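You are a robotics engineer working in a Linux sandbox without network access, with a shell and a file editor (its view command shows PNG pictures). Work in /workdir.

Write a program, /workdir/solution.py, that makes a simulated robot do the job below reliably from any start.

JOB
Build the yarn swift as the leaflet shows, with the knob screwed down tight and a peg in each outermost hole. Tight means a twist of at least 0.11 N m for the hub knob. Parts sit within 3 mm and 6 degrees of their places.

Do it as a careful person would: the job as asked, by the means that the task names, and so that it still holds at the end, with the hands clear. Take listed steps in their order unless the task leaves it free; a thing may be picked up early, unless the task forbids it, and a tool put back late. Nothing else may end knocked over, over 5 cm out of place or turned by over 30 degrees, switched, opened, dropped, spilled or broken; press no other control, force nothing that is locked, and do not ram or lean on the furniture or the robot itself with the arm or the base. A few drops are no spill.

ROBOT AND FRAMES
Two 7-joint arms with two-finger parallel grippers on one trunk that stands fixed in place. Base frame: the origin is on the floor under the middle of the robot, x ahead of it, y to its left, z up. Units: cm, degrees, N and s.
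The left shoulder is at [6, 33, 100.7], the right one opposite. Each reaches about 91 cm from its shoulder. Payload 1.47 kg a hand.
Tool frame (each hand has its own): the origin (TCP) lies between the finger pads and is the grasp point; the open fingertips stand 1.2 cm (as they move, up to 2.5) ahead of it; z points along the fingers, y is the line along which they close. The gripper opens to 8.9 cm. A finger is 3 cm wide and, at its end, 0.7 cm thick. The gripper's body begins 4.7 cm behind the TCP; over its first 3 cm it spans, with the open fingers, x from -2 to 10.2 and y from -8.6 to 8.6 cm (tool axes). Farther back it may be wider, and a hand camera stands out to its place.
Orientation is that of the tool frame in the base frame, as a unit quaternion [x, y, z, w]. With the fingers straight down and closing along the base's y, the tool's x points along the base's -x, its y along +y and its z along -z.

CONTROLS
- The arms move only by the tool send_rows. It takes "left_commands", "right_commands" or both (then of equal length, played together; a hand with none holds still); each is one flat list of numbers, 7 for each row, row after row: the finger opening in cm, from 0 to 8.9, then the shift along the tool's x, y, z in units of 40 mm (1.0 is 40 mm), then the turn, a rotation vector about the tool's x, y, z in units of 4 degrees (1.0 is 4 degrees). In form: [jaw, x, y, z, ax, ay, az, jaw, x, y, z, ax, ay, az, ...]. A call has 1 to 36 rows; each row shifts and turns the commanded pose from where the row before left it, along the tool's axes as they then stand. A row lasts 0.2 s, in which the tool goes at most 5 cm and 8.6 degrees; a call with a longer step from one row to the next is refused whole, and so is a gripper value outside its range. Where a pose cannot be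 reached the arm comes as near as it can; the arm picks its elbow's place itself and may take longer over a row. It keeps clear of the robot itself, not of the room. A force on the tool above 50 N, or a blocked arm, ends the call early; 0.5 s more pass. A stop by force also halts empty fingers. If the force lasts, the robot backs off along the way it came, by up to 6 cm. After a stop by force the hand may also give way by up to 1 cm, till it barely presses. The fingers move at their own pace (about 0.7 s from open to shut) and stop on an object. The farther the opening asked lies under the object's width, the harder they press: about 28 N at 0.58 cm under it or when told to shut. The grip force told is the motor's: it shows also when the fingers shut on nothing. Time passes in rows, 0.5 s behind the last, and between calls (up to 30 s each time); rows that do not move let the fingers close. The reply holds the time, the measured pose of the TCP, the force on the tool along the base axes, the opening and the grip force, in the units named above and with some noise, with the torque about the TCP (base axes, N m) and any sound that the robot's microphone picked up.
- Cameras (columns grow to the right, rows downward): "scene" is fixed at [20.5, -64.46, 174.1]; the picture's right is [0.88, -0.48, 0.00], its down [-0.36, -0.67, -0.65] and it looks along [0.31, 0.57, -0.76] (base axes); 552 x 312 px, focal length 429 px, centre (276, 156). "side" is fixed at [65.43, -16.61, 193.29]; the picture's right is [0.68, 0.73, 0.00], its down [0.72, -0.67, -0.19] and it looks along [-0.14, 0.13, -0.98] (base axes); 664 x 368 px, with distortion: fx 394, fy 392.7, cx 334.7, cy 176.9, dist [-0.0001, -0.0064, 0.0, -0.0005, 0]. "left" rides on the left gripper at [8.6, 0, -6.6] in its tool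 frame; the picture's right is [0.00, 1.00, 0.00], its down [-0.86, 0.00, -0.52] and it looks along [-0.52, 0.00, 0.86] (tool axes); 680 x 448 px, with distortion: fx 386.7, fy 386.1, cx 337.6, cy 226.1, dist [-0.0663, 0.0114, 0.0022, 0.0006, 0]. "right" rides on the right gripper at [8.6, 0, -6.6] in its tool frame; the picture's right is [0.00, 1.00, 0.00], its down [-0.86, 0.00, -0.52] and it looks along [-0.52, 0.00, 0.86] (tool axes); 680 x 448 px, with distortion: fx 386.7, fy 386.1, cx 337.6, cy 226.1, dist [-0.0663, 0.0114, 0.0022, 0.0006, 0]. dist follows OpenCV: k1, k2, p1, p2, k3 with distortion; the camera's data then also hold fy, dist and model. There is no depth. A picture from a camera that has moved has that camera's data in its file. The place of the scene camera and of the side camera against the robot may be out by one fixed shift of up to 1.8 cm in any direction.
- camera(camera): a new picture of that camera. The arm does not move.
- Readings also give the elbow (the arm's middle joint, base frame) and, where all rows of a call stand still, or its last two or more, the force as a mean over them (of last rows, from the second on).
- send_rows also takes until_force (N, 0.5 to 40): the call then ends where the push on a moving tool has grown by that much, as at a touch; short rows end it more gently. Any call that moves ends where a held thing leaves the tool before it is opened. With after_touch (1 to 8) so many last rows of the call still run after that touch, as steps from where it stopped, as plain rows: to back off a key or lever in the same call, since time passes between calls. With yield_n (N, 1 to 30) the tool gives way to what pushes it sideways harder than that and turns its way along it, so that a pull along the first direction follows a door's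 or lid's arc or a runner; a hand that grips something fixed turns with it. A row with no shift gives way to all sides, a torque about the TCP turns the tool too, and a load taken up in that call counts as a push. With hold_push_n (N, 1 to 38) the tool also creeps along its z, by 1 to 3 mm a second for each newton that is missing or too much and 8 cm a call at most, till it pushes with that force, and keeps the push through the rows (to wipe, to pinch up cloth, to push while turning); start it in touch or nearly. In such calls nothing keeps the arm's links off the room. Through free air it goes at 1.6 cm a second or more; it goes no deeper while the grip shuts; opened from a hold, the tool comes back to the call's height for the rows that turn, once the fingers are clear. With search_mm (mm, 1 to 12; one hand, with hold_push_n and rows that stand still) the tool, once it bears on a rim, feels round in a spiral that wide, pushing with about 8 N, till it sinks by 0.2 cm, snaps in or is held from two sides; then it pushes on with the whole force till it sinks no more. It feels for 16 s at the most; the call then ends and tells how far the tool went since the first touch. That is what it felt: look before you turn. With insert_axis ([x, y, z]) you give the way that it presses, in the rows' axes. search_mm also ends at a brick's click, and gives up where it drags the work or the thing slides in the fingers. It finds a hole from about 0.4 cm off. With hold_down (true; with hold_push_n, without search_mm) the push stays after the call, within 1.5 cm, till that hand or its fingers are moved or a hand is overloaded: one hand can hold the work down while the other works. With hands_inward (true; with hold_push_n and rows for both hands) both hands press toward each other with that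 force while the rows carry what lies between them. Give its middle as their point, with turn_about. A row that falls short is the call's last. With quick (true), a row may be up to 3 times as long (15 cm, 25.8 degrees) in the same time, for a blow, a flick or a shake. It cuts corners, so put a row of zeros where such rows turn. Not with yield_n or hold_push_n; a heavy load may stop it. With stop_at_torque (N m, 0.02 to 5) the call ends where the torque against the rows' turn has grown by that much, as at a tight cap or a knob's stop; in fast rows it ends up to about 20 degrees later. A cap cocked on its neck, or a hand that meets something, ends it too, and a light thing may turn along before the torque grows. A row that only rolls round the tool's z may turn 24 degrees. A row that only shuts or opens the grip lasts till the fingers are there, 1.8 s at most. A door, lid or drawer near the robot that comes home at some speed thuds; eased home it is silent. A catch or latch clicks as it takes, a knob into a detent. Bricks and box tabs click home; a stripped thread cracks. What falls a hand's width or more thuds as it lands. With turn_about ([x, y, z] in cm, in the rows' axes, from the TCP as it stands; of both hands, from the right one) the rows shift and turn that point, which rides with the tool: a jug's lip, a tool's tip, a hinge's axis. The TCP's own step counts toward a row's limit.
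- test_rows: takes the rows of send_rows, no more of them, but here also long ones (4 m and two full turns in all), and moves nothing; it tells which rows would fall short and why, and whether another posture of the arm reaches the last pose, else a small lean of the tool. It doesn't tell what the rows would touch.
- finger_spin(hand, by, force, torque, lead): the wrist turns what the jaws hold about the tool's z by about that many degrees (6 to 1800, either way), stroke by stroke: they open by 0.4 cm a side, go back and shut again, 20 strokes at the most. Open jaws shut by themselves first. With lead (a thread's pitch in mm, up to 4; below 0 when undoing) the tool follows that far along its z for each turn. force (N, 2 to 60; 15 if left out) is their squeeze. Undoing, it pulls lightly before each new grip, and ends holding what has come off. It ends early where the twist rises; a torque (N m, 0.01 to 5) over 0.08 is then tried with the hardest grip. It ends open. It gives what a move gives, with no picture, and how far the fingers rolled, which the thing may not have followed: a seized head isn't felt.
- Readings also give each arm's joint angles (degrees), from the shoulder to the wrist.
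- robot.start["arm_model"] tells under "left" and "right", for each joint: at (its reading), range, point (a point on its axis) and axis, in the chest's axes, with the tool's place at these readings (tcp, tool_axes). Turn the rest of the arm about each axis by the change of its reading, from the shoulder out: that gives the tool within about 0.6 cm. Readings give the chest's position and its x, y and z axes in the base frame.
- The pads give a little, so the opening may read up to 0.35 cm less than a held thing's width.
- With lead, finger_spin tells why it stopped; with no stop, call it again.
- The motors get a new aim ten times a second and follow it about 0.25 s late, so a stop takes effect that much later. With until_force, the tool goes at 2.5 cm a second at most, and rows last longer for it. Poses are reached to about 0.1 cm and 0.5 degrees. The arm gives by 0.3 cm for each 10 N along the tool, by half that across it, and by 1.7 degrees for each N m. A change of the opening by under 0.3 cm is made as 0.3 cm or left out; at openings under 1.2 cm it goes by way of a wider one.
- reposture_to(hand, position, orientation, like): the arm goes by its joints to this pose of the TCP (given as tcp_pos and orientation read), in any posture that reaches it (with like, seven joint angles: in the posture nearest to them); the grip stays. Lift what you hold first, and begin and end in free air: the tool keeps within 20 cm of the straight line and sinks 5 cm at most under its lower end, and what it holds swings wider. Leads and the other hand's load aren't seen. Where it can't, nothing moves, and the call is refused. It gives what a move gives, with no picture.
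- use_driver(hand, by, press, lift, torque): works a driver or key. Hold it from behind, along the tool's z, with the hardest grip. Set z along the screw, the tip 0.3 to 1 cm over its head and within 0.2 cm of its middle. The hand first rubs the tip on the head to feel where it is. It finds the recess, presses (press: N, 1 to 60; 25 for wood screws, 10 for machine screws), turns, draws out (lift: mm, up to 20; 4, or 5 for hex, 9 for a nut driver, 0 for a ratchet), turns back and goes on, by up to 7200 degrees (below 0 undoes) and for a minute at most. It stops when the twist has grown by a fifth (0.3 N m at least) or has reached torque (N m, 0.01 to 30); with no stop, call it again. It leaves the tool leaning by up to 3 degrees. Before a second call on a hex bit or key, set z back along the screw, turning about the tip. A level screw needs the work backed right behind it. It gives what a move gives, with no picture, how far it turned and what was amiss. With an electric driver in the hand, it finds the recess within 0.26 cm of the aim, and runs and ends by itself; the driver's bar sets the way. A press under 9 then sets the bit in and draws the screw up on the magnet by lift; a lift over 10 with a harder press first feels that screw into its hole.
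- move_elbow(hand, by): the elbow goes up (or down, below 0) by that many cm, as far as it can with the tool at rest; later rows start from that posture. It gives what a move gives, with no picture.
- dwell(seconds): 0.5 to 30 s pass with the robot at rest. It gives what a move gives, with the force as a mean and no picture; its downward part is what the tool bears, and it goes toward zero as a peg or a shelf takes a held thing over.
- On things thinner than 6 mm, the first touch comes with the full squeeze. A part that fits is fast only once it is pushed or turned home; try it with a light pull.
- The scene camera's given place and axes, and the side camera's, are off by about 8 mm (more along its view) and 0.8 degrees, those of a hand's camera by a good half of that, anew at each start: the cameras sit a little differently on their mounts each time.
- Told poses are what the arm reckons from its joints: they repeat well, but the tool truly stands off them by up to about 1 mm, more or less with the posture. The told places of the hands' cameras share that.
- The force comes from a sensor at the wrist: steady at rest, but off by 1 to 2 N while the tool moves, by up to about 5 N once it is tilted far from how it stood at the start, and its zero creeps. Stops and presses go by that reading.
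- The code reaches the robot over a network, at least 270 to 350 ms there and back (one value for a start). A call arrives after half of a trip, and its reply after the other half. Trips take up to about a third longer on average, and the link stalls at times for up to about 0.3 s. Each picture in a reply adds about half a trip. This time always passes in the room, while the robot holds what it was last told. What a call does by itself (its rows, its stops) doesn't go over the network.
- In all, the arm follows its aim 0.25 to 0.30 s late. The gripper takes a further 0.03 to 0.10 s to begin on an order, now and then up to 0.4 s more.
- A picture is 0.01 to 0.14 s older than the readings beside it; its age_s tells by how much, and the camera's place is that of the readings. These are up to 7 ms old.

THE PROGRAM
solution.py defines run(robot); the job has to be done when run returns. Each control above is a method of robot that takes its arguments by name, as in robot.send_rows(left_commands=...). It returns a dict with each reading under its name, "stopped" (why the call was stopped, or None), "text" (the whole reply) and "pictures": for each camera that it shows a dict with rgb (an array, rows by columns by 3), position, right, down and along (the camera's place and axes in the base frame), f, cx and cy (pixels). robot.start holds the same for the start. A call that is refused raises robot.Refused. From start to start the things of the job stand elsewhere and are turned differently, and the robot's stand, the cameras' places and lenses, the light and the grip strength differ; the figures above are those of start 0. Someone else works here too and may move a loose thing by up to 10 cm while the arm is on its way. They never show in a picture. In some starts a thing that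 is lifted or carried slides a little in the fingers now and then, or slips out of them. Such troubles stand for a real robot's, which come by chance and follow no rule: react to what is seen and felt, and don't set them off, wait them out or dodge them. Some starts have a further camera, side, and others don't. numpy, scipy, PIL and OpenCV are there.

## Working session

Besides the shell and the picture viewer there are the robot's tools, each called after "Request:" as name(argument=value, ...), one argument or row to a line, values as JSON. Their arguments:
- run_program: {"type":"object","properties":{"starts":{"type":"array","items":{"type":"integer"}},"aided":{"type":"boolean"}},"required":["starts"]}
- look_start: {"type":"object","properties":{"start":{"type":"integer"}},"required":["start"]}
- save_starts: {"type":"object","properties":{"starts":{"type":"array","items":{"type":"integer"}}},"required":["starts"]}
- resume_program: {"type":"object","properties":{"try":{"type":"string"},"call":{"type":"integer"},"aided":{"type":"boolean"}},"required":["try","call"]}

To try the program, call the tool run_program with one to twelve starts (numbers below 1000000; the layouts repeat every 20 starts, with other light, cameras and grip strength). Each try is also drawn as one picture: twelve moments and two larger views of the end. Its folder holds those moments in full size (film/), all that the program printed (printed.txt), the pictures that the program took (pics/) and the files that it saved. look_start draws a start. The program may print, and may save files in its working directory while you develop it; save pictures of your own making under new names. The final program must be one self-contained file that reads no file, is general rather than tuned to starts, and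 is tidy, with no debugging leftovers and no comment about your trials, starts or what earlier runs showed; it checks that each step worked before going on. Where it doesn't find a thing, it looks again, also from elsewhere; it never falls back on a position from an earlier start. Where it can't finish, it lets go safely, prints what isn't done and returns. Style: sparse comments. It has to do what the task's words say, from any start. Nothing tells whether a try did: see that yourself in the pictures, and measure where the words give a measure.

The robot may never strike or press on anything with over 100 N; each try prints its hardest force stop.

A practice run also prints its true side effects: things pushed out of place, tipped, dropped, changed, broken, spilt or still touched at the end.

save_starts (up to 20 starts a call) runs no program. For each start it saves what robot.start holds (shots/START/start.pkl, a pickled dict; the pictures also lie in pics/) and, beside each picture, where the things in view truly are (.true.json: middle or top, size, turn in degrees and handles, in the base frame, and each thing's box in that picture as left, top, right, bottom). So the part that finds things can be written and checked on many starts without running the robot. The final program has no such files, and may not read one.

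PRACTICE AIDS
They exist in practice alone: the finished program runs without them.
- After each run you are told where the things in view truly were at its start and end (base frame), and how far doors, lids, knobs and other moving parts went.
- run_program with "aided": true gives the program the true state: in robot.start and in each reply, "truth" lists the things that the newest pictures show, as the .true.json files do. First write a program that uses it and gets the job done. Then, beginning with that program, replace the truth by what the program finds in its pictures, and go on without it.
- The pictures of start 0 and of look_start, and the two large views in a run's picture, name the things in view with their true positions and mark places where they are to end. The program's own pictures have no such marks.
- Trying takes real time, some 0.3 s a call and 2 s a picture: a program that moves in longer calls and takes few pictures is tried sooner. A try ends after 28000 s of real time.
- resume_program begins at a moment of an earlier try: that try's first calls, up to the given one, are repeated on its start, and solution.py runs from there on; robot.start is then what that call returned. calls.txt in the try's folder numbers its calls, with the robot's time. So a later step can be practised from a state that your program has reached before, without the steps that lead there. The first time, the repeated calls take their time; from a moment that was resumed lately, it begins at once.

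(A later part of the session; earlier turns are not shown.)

Request:
run_program(
  starts=[2],
  aided=true,
)

```text
start 2: the program ran to its end; ended at 178 s after 98 calls; force stops 0; side effects: swift spacer is still touched; picture: runs/012_start2/film.png
truly, at the start (base frame, cm): swift foot middle [34.2, 3.3, 79.5], turned -32.0 degrees; hub spacer middle [54.2, 2.7, 76.4], turned -136.0 degrees; slip washer middle [35.8, -30.3, 76.3], turned 90.0 degrees; swift arm middle [46.2, 17.8, 76.2], turned 175.0 degrees; swift arm middle [45.4, 35.8, 76.2], turned -180.0 degrees; skein peg middle [45.2, -22.2, 80.1], turned 90.0 degrees; skein peg middle [53.2, -22.1, 80.1], turned 90.0 degrees; skein peg middle [45.3, -30.2, 80.1], turned 90.0 degrees; skein peg middle [53.3, -30.1, 80.1], turned 90.0 degrees; hub knob middle [36.2, -15.6, 76.5], turned -53.0 degrees; swift project board middle [45.1, 2.8, 75.4], turned -90.0 degrees; yarn swift leaflet middle [81.0, -2.5, 87.3], turned -88.0 degrees
truly, at the end (base frame, cm): swift foot middle [38.2, 3.1, 79.5], turned -37.0 degrees; hub spacer middle [36.2, 1.4, 83.9], turned -116.0 degrees; slip washer middle [35.8, -30.2, 76.3], turned 90.0 degrees; swift arm middle [46.2, 17.8, 76.2], turned 175.0 degrees; swift arm middle [45.4, 35.8, 76.2], turned -180.0 degrees; skein peg middle [45.2, -22.2, 80.1], turned 90.0 degrees; skein peg middle [53.2, -22.1, 80.1], turned 90.0 degrees; skein peg middle [45.3, -30.2, 80.1], turned 90.0 degrees; skein peg middle [53.3, -30.1, 80.1], turned 90.0 degrees; hub knob middle [36.2, -15.6, 76.5], turned -53.0 degrees; swift project board middle [45.1, 2.8, 75.4], turned -90.0 degrees; yarn swift leaflet middle [81.0, -2.5, 87.3], turned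 -88.0 degrees
trouble: the spacer is not where it was
trouble: the spacer does not go onto the post
ine 827, in put_on_post
    raise Trouble(f'the {part.name} does not go onto the post')
<run_path>.Trouble: the spacer does not go onto the post

During handling of the above exception, another exception occurred:

Traceback (most recent call last):
  File "solution.py", line 1046, in run
    try: job.build()
         ~~~~~~~~~^^
  File "solution.py", line 947, in build
    self.attempt(step)
    ~~~~~~~~~~~~^^^^^^
  File "solution.py", line 942, in attempt
    self.recover()
    ~~~~~~~~~~~~^^
  File "solution.py", line 922, in recover
    raise Trouble('holding')
<run_path>.Trouble: holding

calls 98 clock 178 real 194
```

```bash
cd /workdir; wc -l solution.py dev/*.py; cut -c1-210 runs/012_start2/log.txt
```

```text
  1048 solution.py
   645 dev/act.py
    83 dev/base.py
    11 dev/mk.py
    20 dev/off.py
   308 dev/see.py
    13 dev/sheet.py
    91 dev/shim.py
   110 dev/v1.py
    49 dev/vis0.py
  2378 total
  #1 1s send_r l n=3 [44.84, 11.38, 110.02] F [-0.1, 0.1, -0.1] open 8.88 j [35, -6, -5, 102, -1, 84, -150]  
  #2 3s send_r r n=2 [40.97, -21.61, 110.02] F [0.1, 0.1, -0.2] open 8.88 j [89, -39, -48, 114, -28, 94, -134]  
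  #3 7s repost l n=0 [31.95, 56.01, 108.98] F [-0.1, 0.1, 0.1] open 8.88 j [-41, -25, -1, 121, 0, 84, -1]  
  #4 10s repost r n=0 [31.95, -56.06, 108.97] F [0.1, 0.1, 0.2] open 8.88 j [-41, -25, -1, 121, 0, 84, -1]  
=== step 0 stand the foot at call 4
  #5 13s send_r l n=8 [46.97, 32.92, 110.91] F [0.0, -0.2, -0.4] open 8.88 j [-21, -35, 16, 133, 14, 55, -11]  
#6 look l in survey [ 47.03  32.93 110.91] hd -0.1 tilt 26.1
  #7 16s send_r l n=7 [44.48, 6.56, 110.96] F [-0.1, -0.2, -0.4] open 8.88 j [-21, -31, 49, 120, 13, 59, 24]  
#8 look l in survey [ 44.52   6.54 110.99] hd -0.1 tilt 26.1
  #9 22s send_r l n=13 [31.97, 56.11, 108.94] F [-0.1, -0.1, 0.0] open 8.88 j [-36, -25, -4, 121, -2, 84, 0]  
  #10 26s send_r r n=12 [44.39, -9.06, 110.97] F [-0.4, 0.1, 0.2] open 8.88 j [-22, -35, 47, 122, 16, 59, 19]  
#11 look r in survey [ 44.45  -9.03 110.97] hd 0.0 tilt 25.7
  #12 30s send_r r n=6 [44.35, -29.18, 110.95] F [-0.1, 0.0, 0.0] open 8.88 j [-20, -41, 20, 136, 17, 58, -8]  
#13 look r in survey [ 44.37 -29.05 110.98] hd 0.1 tilt 26.1
board [45.12 -3.04 75.  ] hd 0.5 tilt 0.0 [19.31 37.98]
    foot ['[34.35  3.23 74.98] hd 0.0 tilt 0.0']
    spacer ['[54.48  2.62 74.92] hd 0.0 tilt 0.0']
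    washer ['[ 35.63 -30.1   75.68] hd 0.0 tilt 0.0']
    arm with the notch up ['[46.08 17.96 74.84] hd 175.1 tilt 0.0']
    arm with the notch down ['[45.45 35.8  75.02] hd -179.3 tilt 0.1']
    knob ['[ 36.13 -15.52  74.92] hd 0.0 tilt 0.0']
    peg ['[ 53.18 -21.87  75.  ] hd 0.0 tilt 0.0', '[ 53.2  -30.04  75.24] hd -0.0 tilt 0.0', '[ 45.1  -21.95  75.  ] hd 0.0 tilt 0.0', '[ 45.18 -30.12  75.22] hd 0.0 tilt 0.0']
  #14 34s send_r r n=10 [34.33, 3.24, 89.88] F [0.2, -0.1, 0.1] open 2.59 j [-11, 6, 64, 126, -6, 52, 12]  
#15 look r in pick [34.36  3.33 89.88] hd 45.2 tilt 0.3
    refit foot [33.97  3.42 75.21] hd 45.0 tilt 0.0 d [-0.13  0.41  0.23] [ 0. -0. -0.] sc 526 su 0.82 h 0 true [34.2, 3.3] z 75.3 yaw -32.0 tilt 0
  #16 36s send_r r n=2 [33.97, 3.32, 90.1] F [0.0, 0.0, 0.2] open 2.59 j [-11, 6, 64, 125, -6, 52, 12]  
#17 look r in pick [33.97  3.44 90.13] hd 45.2 tilt 0.0
    refit foot [33.94  3.42 75.21] hd 45.0 tilt 0.0 d [-0.02  0.03 -0.  ] [ 0.01 -0.   -0.  ] sc 536 su 0.83 h 0 true [34.2, 3.3] z 75.3 yaw -32.0 tilt 0
  #18 38s send_r r n=3 [33.83, 3.28, 84.56] F [0.3, 0.2, 0.2] open 2.59 j [-5, 15, 58, 129, -18, 45, 21]  
  #19 42s send_r r n=12 [33.9, 3.28, 81.16] F [-0.1, 0.1, 0.1] open 2.59 j [-2, 20, 54, 130, -26, 41, 26]  
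  #20 43s send_r r n=1 [33.93, 3.22, 81.05] F [1.9, -1.3, 0.2] open 0.8 j [-1, 21, 54, 130, -26, 41, 26]  
  #21 45s send_r r n=7 [38.0, 2.93, 82.12] F [0.0, 0.1, -5.1] open 0.8 j [-1, 23, 51, 124, -25, 44, 26]  
  #22 48s send_r r n=9 [37.97, 2.91, 81.09] F [0.0, 0.2, -5.0] open 0.8 j [0, 24, 50, 124, -27, 43, 27]  STOP stopped in row 9 (right hand): the force on the tool changed by as much as was asked; the commanded 
  #23 49s send_r r n=1 [37.99, 2.93, 81.12] F [-0.1, 0.2, 0.1] open 2.56 j [0, 24, 50, 124, -27, 43, 27]  
  #24 51s send_r r n=4 [37.96, 2.96, 89.1] F [-0.1, 0.1, 0.0] open 2.56 j [-7, 13, 58, 121, -14, 53, 18]  
  #25 54s send_r r n=15 [37.97, 2.94, 87.97] F [0.0, 0.1, 0.2] open 8.88 j [10, 11, 40, 122, -9, 50, 126]  
#26 look r in calibrate [37.97  3.01 87.99] hd -71.3 tilt 0.2
    refit foot [38.36  3.4  75.22] hd 40.0 tilt 0.1 d [0.52 0.03 0.22] [-0.01 -0.01  0.  ] sc 576 su 0.83 h 0 true [38.2, 3.1] z 75.3 yaw -37.0 tilt 0
  #27 58s send_r r n=9 [38.31, 3.33, 97.14] F [0.1, 0.2, -0.1] open 8.88 j [5, 4, 44, 113, -3, 64, 62]  
#28 look r in calibrate [38.32  3.46 97.15] hd -11.7 tilt 0.3
    refit foot [38.06  3.39 75.23] hd 40.0 tilt 0.1 d [-0.23  0.18  0.01] [ 0. -0.  0.] sc 416 su 0.82 h 0 true [38.2, 3.1] z 75.3 yaw -37.0 tilt 0
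  #29 61s send_r r n=9 [39.63, -3.94, 88.55] F [-0.3, 0.3, 0.1] open 8.88 j [4, -9, 37, 146, 19, 25, -22]  
#30 look r in calibrate [39.64 -3.8  88.59] hd 48.3 tilt 18.0
    refit foot [37.99  3.18 75.12] hd 40.0 tilt 0.1 d [-0.19 -0.11 -0.11] [0.01 0.   0.  ] sc 584 su 0.86 h 0 true [38.2, 3.1] z 75.3 yaw -37.0 tilt 0
  #31 64s send_r r n=6 [36.35, 10.22, 88.41] F [-0.1, -0.3, 0.0] open 8.88 j [24, 36, 40, 87, -18, 82, 19]  
#32 look r in calibrate [36.37 10.42 88.42] hd 48.5 tilt 17.8
    refit foot [37.89  3.18 75.23] hd 40.0 tilt 0.1 d [-0.08  0.07  0.11] [ 0.01 -0.05  0.  ] sc 492 su 0.78 h 0 true [38.2, 3.1] z 75.3 yaw -37.0 tilt 0
  #33 67s send_r r n=9 [37.96, 2.95, 97.17] F [0.0, 0.1, 0.0] open 8.88 j [-7, 4, 57, 114, -3, 64, -58]  
#34 look r in calibrate [37.9   3.11 97.23] hd 108.3 tilt 0.4
    refit foot [38.07  2.91 75.28] hd 40.0 tilt 0.1 d [-0.03 -0.33  0.05] [-0. -0. -0.] sc 418 su 0.82 h 0 true [38.2, 3.1] z 75.3 yaw -37.0 tilt 0
  #35 70s send_r r n=9 [38.1, 2.79, 88.26] F [0.0, 0.0, 0.2] open 8.88 j [-11, 16, 62, 122, -18, 52, -108]  
#36 look r in calibrate [38.03  2.88 88.27] hd 168.6 tilt 0.0
    refit foot [38.3   2.91 75.24] hd 40.0 tilt 0.0 d [ 0.17 -0.15 -0.05] [-0. -0. -0.] sc 589 su 0.86 h 0 true [38.2, 3.1] z 75.3 yaw -37.0 tilt 0
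    calib [ 0.3   0.01 -0.24  0.15 -0.25  0.24 -0.1   0.25  0.17] std 0.025
    calib [ 0.04  0.07 -0.11  0.02 -0.14  0.3   0.   -0.    0.12] std 0.022
  #37 78s send_r r n=30 [31.91, -56.07, 109.49] F [0.0, 0.2, 0.1] open 8.88 j [-79, -29, 28, 120, 13, 87, -15]  
  #38 84s send_r l n=27 [38.0, 3.05, 88.44] F [0.1, 0.0, 0.1] open 8.88 j [28, 0, 15, 131, 0, 49, -120]  
#39 look l in calibrate [37.92  2.99 88.43] hd -163.0 tilt 0.1
    refit foot [38.13  2.95 75.18] hd -0.0 tilt 0.0 d [-0.07 -0.21 -0.35] [-0.01  0.01 -0.  ] sc 530 su 0.78 h 0 true [38.2, 3.1] z 75.3 yaw -37.0 tilt 0
  #40 88s send_r l n=9 [38.16, 3.08, 97.15] F [0.0, 0.0, 0.2] open 8.88 j [26, -6, 16, 122, 2, 63, -62]  
#41 look l in calibrate [38.23  2.98 97.14] hd -103.1 tilt 0.1
    refit foot [38.29  2.91 75.16] hd -0.0 tilt 0.0 d [ 0.16 -0.04 -0.02] [0. 0. 0.] sc 411 su 0.80 h 0 true [38.2, 3.1] z 75.3 yaw -37.0 tilt 0
  #42 91s send_r l n=9 [31.05, 1.65, 88.55] F [0.1, -0.3, 0.0] open 8.88 j [25, -18, 29, 154, 12, 25, 2]  
#43 look l in calibrate [31.1   1.54 88.55] hd -42.8 tilt 17.8
    refit foot [38.27  2.95 75.25] hd -0.0 tilt 0.0 d [-0.02  0.04  0.08] [ 0.01 -0.    0.  ] sc 595 su 0.86 h 0 true [38.2, 3.1] z 75.3 yaw -37.0 tilt 0
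  #44 94s send_r l n=6 [45.48, 4.47, 88.5] F [-0.1, 0.3, -0.2] open 8.88 j [17, 24, 22, 100, -10, 76, 1]  
#45 look l in calibrate [45.52  4.39 88.52] hd -42.9 tilt 17.6
    refit foot [38.21  3.06 74.99] hd -0.0 tilt 0.0 d [-0.07  0.11 -0.25] [-0.   -0.05 -0.  ] sc 431 su 0.69 h 0 true [38.2, 3.1] z 75.3 yaw -37.0 tilt 0
  #46 97s send_r l n=9 [38.11, 3.08, 97.03] F [0.1, 0.2, -0.2] open 8.88 j [20, -6, 22, 122, 2, 63, 58]  
#47 look l in calibrate [38.17  3.05 97.03] hd 17.1 tilt 0.2
    refit foot [38.26  3.08 75.21] hd -0.0 tilt 0.0 d [0.06 0.02 0.21] [ 0. -0.  0.] sc 438 su 0.85 h 0 true [38.2, 3.1] z 75.3 yaw -37.0 tilt 0
  #48 100s send_r l n=9 [38.22, 3.14, 88.23] F [-0.1, 0.0, 0.0] open 8.88 j [19, 1, 24, 131, -1, 48, 121]  
#49 look l in calibrate [38.22  3.15 88.24] hd 77.2 tilt 0.0
    refit foot [38.16  3.11 75.19] hd -0.0 tilt 0.0 d [-0.1   0.03 -0.02] [0.01 0.01 0.  ] sc 588 su 0.85 h 0 true [38.2, 3.1] z 75.3 yaw -37.0 tilt 0
    calib [-0.14  0.18 -0.18 -0.04  0.36  0.55  0.02 -0.1   0.23] std 0.032
    calib [ 0.06  0.04 -0.07  0.   -0.2   0.26  0.   -0.    0.09] std 0.028
=== step 1 put on the spacer at call 49
  #50 104s send_r l n=7 [54.48, 2.59, 86.95] F [0.0, 0.2, 0.1] open 6.21 j [17, 26, 18, 100, -10, 56, 113]  
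#51 look l in pick [54.47  2.56 86.99] hd 74.9 tilt 0.0
    refit spacer [54.18  2.6  75.56] hd 75.0 tilt 0.0 d [-0.1   0.28  0.64] [-0.01  0.   -0.  ] sc 274 su 0.90 h 1 true [54.2, 2.7] z 75.3 yaw -136.0 tilt 0
    refit spacer [54.17  2.59 75.52] hd 75.0 tilt 0.0 d [-0.02  0.    0.02] [-0.01  0.   -0.  ] sc 272 su 0.89 h 1 true [54.2, 2.7] z 75.3 yaw -136.0 tilt 0
  #52 106s send_r l n=2 [54.13, 2.61, 83.27] F [0.3, 0.1, 0.0] open 6.21 j [18, 29, 17, 102, -11, 50, 114]  
#53 look l in pick [54.1   2.61 83.32] hd 74.9 tilt 0.0
    refit spacer [53.74  2.55 75.61] hd 75.0 tilt 0.0 d [-0.15  0.41  0.09] [-0.  0.  0.] sc 14 su 0.04 h 0 true [48.6, -4.7] z 75.3 yaw -127.0 tilt 0
!!! trouble: the spacer is not where it was
  #54 108s send_r l n=4 [54.21, 2.58, 91.41] F [0.0, 0.1, 0.0] open 6.21 j [15, 23, 20, 97, -9, 61, 113]  
  #55 111s send_r l n=11 [43.94, 22.99, 111.41] F [0.3, -0.3, -0.3] open 6.21 j [12, -36, 5, 134, -5, 58, 19]  
#56 look l in survey [ 43.98  22.9  111.44] hd 0.2 tilt 25.8
  #57 115s send_r l n=6 [44.02, 0.99, 111.51] F [0.3, -0.2, -0.3] open 6.21 j [12, -13, 32, 112, -13, 61, 49]  
#58 look l in survey [ 44.04   0.94 111.53] hd 0.3 tilt 25.9
  #59 120s send_r l n=14 [32.29, 56.13, 109.41] F [0.2, 0.0, 0.1] open 6.21 j [-7, -28, -26, 120, -12, 86, 11]  
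  #60 124s send_r r n=12 [44.24, -11.07, 111.42] F [-0.2, -0.1, 0.1] open 8.88 j [-52, -62, 52, 121, 49, 78, -8]  
#61 look r in survey [ 44.25 -11.01 111.44] hd 0.1 tilt 26.0
  #62 127s send_r r n=6 [44.25, -29.2, 111.45] F [0.1, 0.3, 0.1] open 8.88 j [-55, -55, 38, 132, 43, 73, -29]  
#63 look r in survey [ 44.28 -29.12 111.52] hd 0.1 tilt 26.0
board [45.12 -3.04 75.51] hd 0.5 tilt 0.0 [19.31 37.98]
    foot []
    spacer ['[48.53 -4.86 75.32] hd -0.0 tilt 0.0']
    washer ['[ 35.69 -30.04  76.1 ] hd 0.0 tilt 0.0']
    arm with the notch up ['[46.45 17.92 75.35] hd -5.4 tilt 0.0']
    arm with the notch down ['[45.62 35.73 75.12] hd 180.0 tilt 0.1']
    knob ['[ 35.84 -15.67  75.57] hd 0.0 tilt 0.0']
    peg ['[ 53.   -22.37  75.67] hd -0.0 tilt 0.0', '[ 52.97 -30.41  75.73] hd -0.0 tilt 0.0', '[ 44.99 -22.37  75.64] hd 0.0 tilt 0.0', '[ 44.99 -30.24  75.88] hd -0.0 tilt 0.0']
  #64 132s send_r r n=11 [48.63, -4.97, 87.09] F [-0.2, -0.1, 0.0] open 6.21 j [-81, -45, 101, 112, 49, 67, -30]  
#65 look r in pick [48.65 -4.84 87.12] hd 29.7 tilt 0.0
    refit spacer [48.6  -4.58 75.46] hd 30.0 tilt 0.0 d [0.2  0.2  0.14] [-0. -0.  0.] sc 261 su 0.86 h 1 true [48.6, -4.7] z 75.3 yaw -127.0 tilt 0
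    refit spacer [48.62 -4.57 75.5 ] hd 30.0 tilt 0.0 d [ 0.02 -0.   -0.01] [-0. -0.  0.] sc 260 su 0.85 h 1 true [48.6, -4.7] z 75.3 yaw -127.0 tilt 0
  #66 134s send_r r n=2 [48.69, -4.69, 83.31] F [-0.1, 0.1, 0.1] open 6.21 j [-83, -48, 106, 113, 53, 63, -32]  
#67 look r in pick [48.7  -4.57 83.39] hd 30.2 tilt 0.0
    refit spacer [48.56 -4.62 75.44] hd 30.0 tilt 0.0 d [-0.08 -0.02 -0.06] [-0.   -0.01  0.  ] sc 315 su 0.89 h 1 true [48.6, -4.7] z 75.3 yaw -127.0 tilt 0
    refit spacer [48.59 -4.61 75.47] hd 30.0 tilt 0.0 d [ 0.03  0.   -0.03] [-0.   -0.01  0.  ] sc 310 su 0.87 h 1 true [48.6, -4.7] z 75.3 yaw -127.0 tilt 0
  #68 136s send_r r n=2 [48.53, -4.73, 81.77] F [-0.1, 0.2, 0.1] open 6.21 j [-84, -49, 107, 114, 55, 62, -28]  
  #69 139s send_r r n=12 [48.52, -4.73, 78.29] F [-0.1, 0.1, 0.1] open 6.21 j [-86, -52, 111, 114, 59, 59, -29]  
  #70 141s send_r r n=1 [48.52, -4.72, 78.3] F [-0.2, 0.1, 0.0] open 4.08 j [-86, -52, 111, 114, 59, 59, -29]  
  #71 142s send_r r n=2 [48.54, -4.7, 80.74] F [0.0, 0.1, -0.2] open 4.08 j [-84, -50, 108, 114, 56, 61, -28]  
#72 look r in put_on_post [48.57 -4.6  80.76] hd 24.9 tilt 0.0
    in_hand spacer [48.5  -4.65 77.84] hd 24.9 tilt 0.0 d [-0.13 -0.02 -0.01] [-0.05  0.03  0.  ] sc 284 su 0.58 h 1 true [48.5, -4.7] z 77.7 yaw -132.0 tilt 0
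    in_hand spacer [48.49 -4.65 77.83] hd 24.9 tilt 0.1 d [-0.14 -0.01 -0.02] [-0.05  0.19  0.  ] sc 281 su 0.57 h 1 true [48.5, -4.7] z 77.7 yaw -132.0 tilt 0
  #73 146s send_r r n=10 [38.19, 3.0, 88.71] F [-0.1, 0.0, -0.2] open 4.08 j [-58, -42, 95, 118, 47, 67, -25]  
#74 look r in align [38.2   3.11 88.71] hd 40.3 tilt 0.0
    in_hand spacer [38.16  3.05 85.79] hd 40.3 tilt 0.1 d [ 0.01  0.   -0.  ] [-0.04  0.    0.  ] sc 74 su 0.10 h 1 true [38.2, 3.0] z 85.7 yaw -117.0 tilt 0
    in_hand spacer [39.25  3.91 87.  ] hd 40.3 tilt 0.2 d [ 1.4  -0.05  1.21] [-0.   -0.12 -0.  ] sc 41 su 0.02 h 1 true [38.2, 3.0] z 85.7 yaw -117.0 tilt 0
    see_hub foot [38.19  3.12 75.48] hd -0.0 tilt 0.0 d [-0.    0.12 -0.03] [ 0.  0. -0.] sc 436 su 0.65 h 0 true [38.2, 3.1] z 75.3 yaw -37.0 tilt 0
  #75 148s send_r r n=3 [38.27, 3.03, 87.34] F [0.6, 0.1, 0.0] open 4.08 j [-59, -43, 97, 119, 49, 65, -26]  
#76 look r in align [38.27  3.18 87.31] hd 39.8 tilt 0.1
    in_hand spacer [38.22  3.12 84.4 ] hd 39.8 tilt 0.1 d [-0. -0.  0.] [ 0.01  0.01 -0.  ] sc 58 su 0.06 h 1 true [38.2, 3.1] z 84.3 yaw -117.0 tilt 0
    in_hand spacer [40.24  4.69 86.32] hd 39.8 tilt 0.8 d [ 2.55 -0.09  1.92] [ 0.    0.97 -0.  ] sc 84 su 0.14 h 0 true [38.2, 3.1] z 84.3 yaw -117.0 tilt 0
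    see_hub foot [38.18  3.14 75.51] hd 0.0 tilt 0.0 d [-0.01  0.02 -0.  ] [ 0.  0. -0.] sc 420 su 0.59 h 0 true [38.2, 3.1] z 75.3 yaw -37.0 tilt 0
  #77 150s send_r r n=5 [36.31, 1.52, 85.76] F [-1.1, -0.3, 7.3] open 4.03 j [-54, -42, 94, 126, 51, 61, -27]  
#78 look r in align [36.31  1.63 85.73] hd 39.8 tilt 1.2
    in_hand spacer [38.28  3.15 84.78] hd 39.8 tilt 0.2 d [-0.    0.    0.01] [-0.    0.01  0.  ] sc 85 su 0.14 h 0 true [36.3, 1.5] z 81.9 yaw -116.0 tilt 21
    in_hand spacer [38.29  3.15 84.76] hd 39.8 tilt 0.3 d [ 0.01  0.   -0.01] [ 0.   -0.19 -0.  ] sc 85 su 0.14 h 0 true [36.3, 1.5] z 81.9 yaw -116.0 tilt 21
    see_hub foot [38.17  3.1  75.48] hd 0.0 tilt 0.0 d [-0.01 -0.04 -0.03] [ 0.  0. -0.] sc 560 su 0.67 h 0 true [38.2, 3.1] z 75.3 yaw -37.0 tilt 0
  #79 152s send_r r n=2 [36.11, 1.44, 84.94] F [-0.1, 0.0, -0.2] open 4.03 j [-54, -43, 96, 126, 51, 60, -28]  
#80 look r in align [36.1   1.58 84.97] hd 40.3 tilt 0.7
    in_hand spacer [38.06  3.11 84.  ] hd 40.3 tilt 0.3 d [ 0.  0. -0.] [ 0.01 -0.02  0.  ] sc 89 su 0.15 h 0 true [36.1, 1.4] z 81.1 yaw -116.0 tilt 21
    in_hand spacer [38.27  3.28 83.86] hd 40.3 tilt 7.8 d [ 0.27 -0.   -0.15] [-0.02 -8.11 -0.  ] sc 97 su 0.17 h 0 true [36.1, 1.4] z 81.1 yaw -116.0 tilt 21
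    see_hub foot [38.18  3.09 75.49] hd 0.0 tilt 0.0 d [ 0.01 -0.01 -0.02] [ 0.  0. -0.] sc 506 su 0.57 h 0 true [38.2, 3.1] z 75.3 yaw -37.0 tilt 0
  #81 154s send_r r n=2 [36.24, 1.43, 85.29] F [0.0, -0.1, -0.6] open 4.03 j [-54, -42, 95, 126, 51, 60, -27]  
#82 look r in align [36.26  1.56 85.31] hd 39.9 tilt 1.0
    in_hand spacer [38.23  3.08 84.36] hd 40.0 tilt 0.0 d [ 0. -0. -0.] [ 0.01 -0.01  0.  ] sc 87 su 0.15 h 0 true [36.2, 1.4] z 81.5 yaw -116.0 tilt 21
    in_hand spacer [38.26  3.1  84.29] hd 39.9 tilt 1.0 d [ 0.03 -0.   -0.07] [ 0.01 -0.97  0.  ] sc 85 su 0.15 h 0 true [36.2, 1.4] z 81.5 yaw -116.0 tilt 21
    see_hub foot [38.21  3.11 75.48] hd -0.0 tilt 0.0 d [ 0.03  0.02 -0.03] [ 0. -0. -0.] sc 537 su 0.62 h 0 true [38.2, 3.1] z 75.3 yaw -37.0 tilt 0
  #83 158s send_r r n=22 [36.21, 1.4, 84.46] F [-0.7, -0.1, 0.1] open 4.03 j [-54, -43, 96, 126, 52, 60, -28]  STOP stopped in row 12 (right hand): the force on the tool changed by as much as was asked; the com
  #84 159s send_r r n=3 [36.18, 1.42, 85.78] F [-0.3, -0.1, -0.2] open 4.03 j [-53, -43, 94, 126, 51, 61, -27]  
#85 look r in align [36.19  1.59 85.78] hd 39.9 tilt 1.0
    in_hand spacer [38.16  3.11 84.82] hd 39.9 tilt 0.0 d [-0.  0. -0.] [ 0.   -0.01  0.  ] sc 81 su 0.14 h 0 true [36.1, 1.4] z 81.9 yaw -116.0 tilt 21
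    in_hand spacer [38.32  3.25 84.62] hd 39.9 tilt 6.1 d [ 0.21  0.   -0.2 ] [-0.01 -6.05 -0.  ] sc 89 su 0.15 h 0 true [36.1, 1.4] z 81.9 yaw -116.0 tilt 21
    see_hub foot [38.2   3.13 75.48] hd -0.0 tilt 0.0 d [-0.01  0.02 -0.03] [ 0.  0. -0.] sc 520 su 0.62 h 0 true [38.2, 3.1] z 75.3 yaw -37.0 tilt 0
  #86 161s send_r r n=2 [36.19, 1.4, 85.27] F [-0.1, 0.0, 0.0] open 4.03 j [-54, -43, 95, 126, 51, 61, -28]  
#87 look r in align [36.22  1.54 85.3 ] hd 39.9 tilt 1.0
    in_hand spacer [38.19  3.07 84.34] hd 39.9 tilt 0.0 d [ 0.    0.   -0.01] [ 0.01 -0.02  0.  ] sc 86 su 0.15 h 0 true [36.2, 1.4] z 81.4 yaw -116.0 tilt 21
    in_hand spacer [38.23  3.09 84.3 ] hd 39.9 tilt 1.3 d [ 0.04  0.   -0.05] [ 0.01 -1.24  0.  ] sc 86 su 0.15 h 0 true [36.2, 1.4] z 81.4 yaw -116.0 tilt 21
    see_hub foot [38.18  3.11 75.48] hd -0.0 tilt 0.0 d [-0.02 -0.02 -0.03] [ 0. -0. -0.] sc 525 su 0.61 h 0 true [38.2, 3.1] z 75.3 yaw -37.0 tilt 0
  #88 165s send_r r n=22 [36.24, 1.4, 84.46] F [-0.3, -0.2, -0.1] open 4.03 j [-55, -43, 96, 126, 52, 60, -28]  STOP stopped in row 10 (right hand): the force on the tool changed by as much as was asked; the co
  #89 166s send_r r n=3 [36.22, 1.43, 85.76] F [-0.2, 0.1, -0.4] open 4.03 j [-53, -42, 94, 126, 50, 61, -27]  
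#90 look r in align [36.19  1.57 85.77] hd 39.9 tilt 1.0
    in_hand spacer [38.16  3.09 84.81] hd 39.9 tilt 0.0 d [-0.    0.    0.01] [ 0.  0. -0.] sc 82 su 0.14 h 0 true [36.1, 1.4] z 81.9 yaw -116.0 tilt 22
    in_hand spacer [38.32  3.23 84.6 ] hd 39.9 tilt 6.0 d [ 0.2  0.  -0.2] [-0.01 -5.91 -0.  ] sc 90 su 0.16 h 0 true [36.1, 1.4] z 81.9 yaw -116.0 tilt 22
    see_hub foot [38.18  3.1  75.48] hd -0.0 tilt 0.0 d [ 0.   -0.01 -0.02] [-0.  0.  0.] sc 526 su 0.63 h 0 true [38.2, 3.1] z 75.3 yaw -37.0 tilt 0
  #91 168s send_r r n=2 [36.29, 1.37, 85.57] F [-1.7, -1.8, 4.4] open 4.03 j [-53, -42, 94, 126, 51, 61, -27]  
#92 look r in align [36.29  1.53 85.6 ] hd 39.9 tilt 1.2
    in_hand spacer [38.27  3.05 84.64] hd 39.9 tilt 0.2 d [ 0. -0. -0.] [ 0.01 -0.01  0.  ] sc 86 su 0.15 h 0 true [36.2, 1.4] z 81.7 yaw -116.0 tilt 22
    in_hand spacer [38.28  3.06 84.6 ] hd 39.9 tilt 0.6 d [ 0.01 -0.   -0.05] [ 0.   -0.37  0.  ] sc 86 su 0.15 h 0 true [36.2, 1.4] z 81.7 yaw -116.0 tilt 22
    see_hub foot [38.21  3.11 75.48] hd 0.0 tilt 0.0 d [ 0.02  0.01 -0.03] [0. 0. 0.] sc 546 su 0.65 h 0 true [38.2, 3.1] z 75.3 yaw -37.0 tilt 0
  #93 170s send_r r n=2 [36.2, 1.52, 85.04] F [-0.2, -0.1, -0.2] open 4.03 j [-54, -43, 95, 126, 51, 60, -28]  
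#94 look r in align [36.2   1.66 85.08] hd 40.0 tilt 1.0
    in_hand spacer [38.17  3.19 84.13] hd 40.0 tilt 0.0 d [-0.   -0.    0.02] [-0.    0.02  0.  ] sc 88 su 0.15 h 0 true [36.1, 1.5] z 81.2 yaw -116.0 tilt 22
    in_hand spacer [38.32  3.31 83.89] hd 40.0 tilt 5.4 d [ 0.19  0.   -0.22] [ 0.   -5.31  0.  ] sc 88 su 0.15 h 0 true [36.1, 1.5] z 81.2 yaw -116.0 tilt 22
    see_hub foot [38.2   3.13 75.47] hd 0.0 tilt 0.0 d [-0.    0.02 -0.03] [ 0.  0. -0.] sc 531 su 0.61 h 0 true [38.2, 3.1] z 75.3 yaw -37.0 tilt 0
  #95 172s send_r r n=2 [36.24, 1.45, 85.37] F [-0.5, -0.2, -0.1] open 4.03 j [-54, -42, 95, 126, 51, 60, -27]  
#96 look r in align [36.22  1.58 85.38] hd 40.0 tilt 1.0
    in_hand spacer [38.19  3.11 84.42] hd 40.0 tilt 0.0 d [ 0.    0.   -0.01] [ 0.01 -0.02  0.  ] sc 87 su 0.15 h 0 true [36.2, 1.4] z 81.5 yaw -116.0 tilt 22
    in_hand spacer [38.22  3.14 84.35] hd 40.0 tilt 1.2 d [ 0.04  0.   -0.08] [ 0.01 -1.2   0.  ] sc 87 su 0.15 h 0 true [36.2, 1.4] z 81.5 yaw -116.0 tilt 22
    see_hub foot [38.16  3.12 75.48] hd 0.0 tilt 0.0 d [-0.04 -0.01 -0.02] [-0.  0.  0.] sc 546 su 0.64 h 0 true [38.2, 3.1] z 75.3 yaw -37.0 tilt 0
  #97 176s send_r r n=23 [36.25, 1.42, 84.46] F [-0.4, -0.5, 0.2] open 4.03 j [-55, -43, 96, 126, 52, 59, -28]  STOP stopped in row 12 (right hand): the force on the tool changed by as much as was asked; the co
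  #98 178s send_r r n=3 [36.24, 1.42, 85.72] F [-0.1, 0.1, -0.3] open 4.03 j [-53, -42, 94, 126, 50, 61, -27]  
!!! trouble: the spacer does not go onto the post
!!! ine 827, in put_on_post
    raise Trouble(f'the {part.name} does not go onto the post')
<run_path>.Trouble: the spacer does not go onto the post

During handling of the above exception, another exception occurred:

Traceback (most recent call last):
  File "solution.py", line 1046, in run
    try: job.build()
         ~~~~~~~~~^^
  File "solution.py", line 947, in build
    self.attempt(step)
    ~~~~~~~~~~~~^^^^^^
  File "solution.py", line 942, in attempt
    self.recover()
    ~~~~~~~~~~~~^^
  File "solution.py", line 922, in recover
    raise Trouble('holding')
<run_path>.Trouble: holding

!!! calls 98 clock 178 real 194
```

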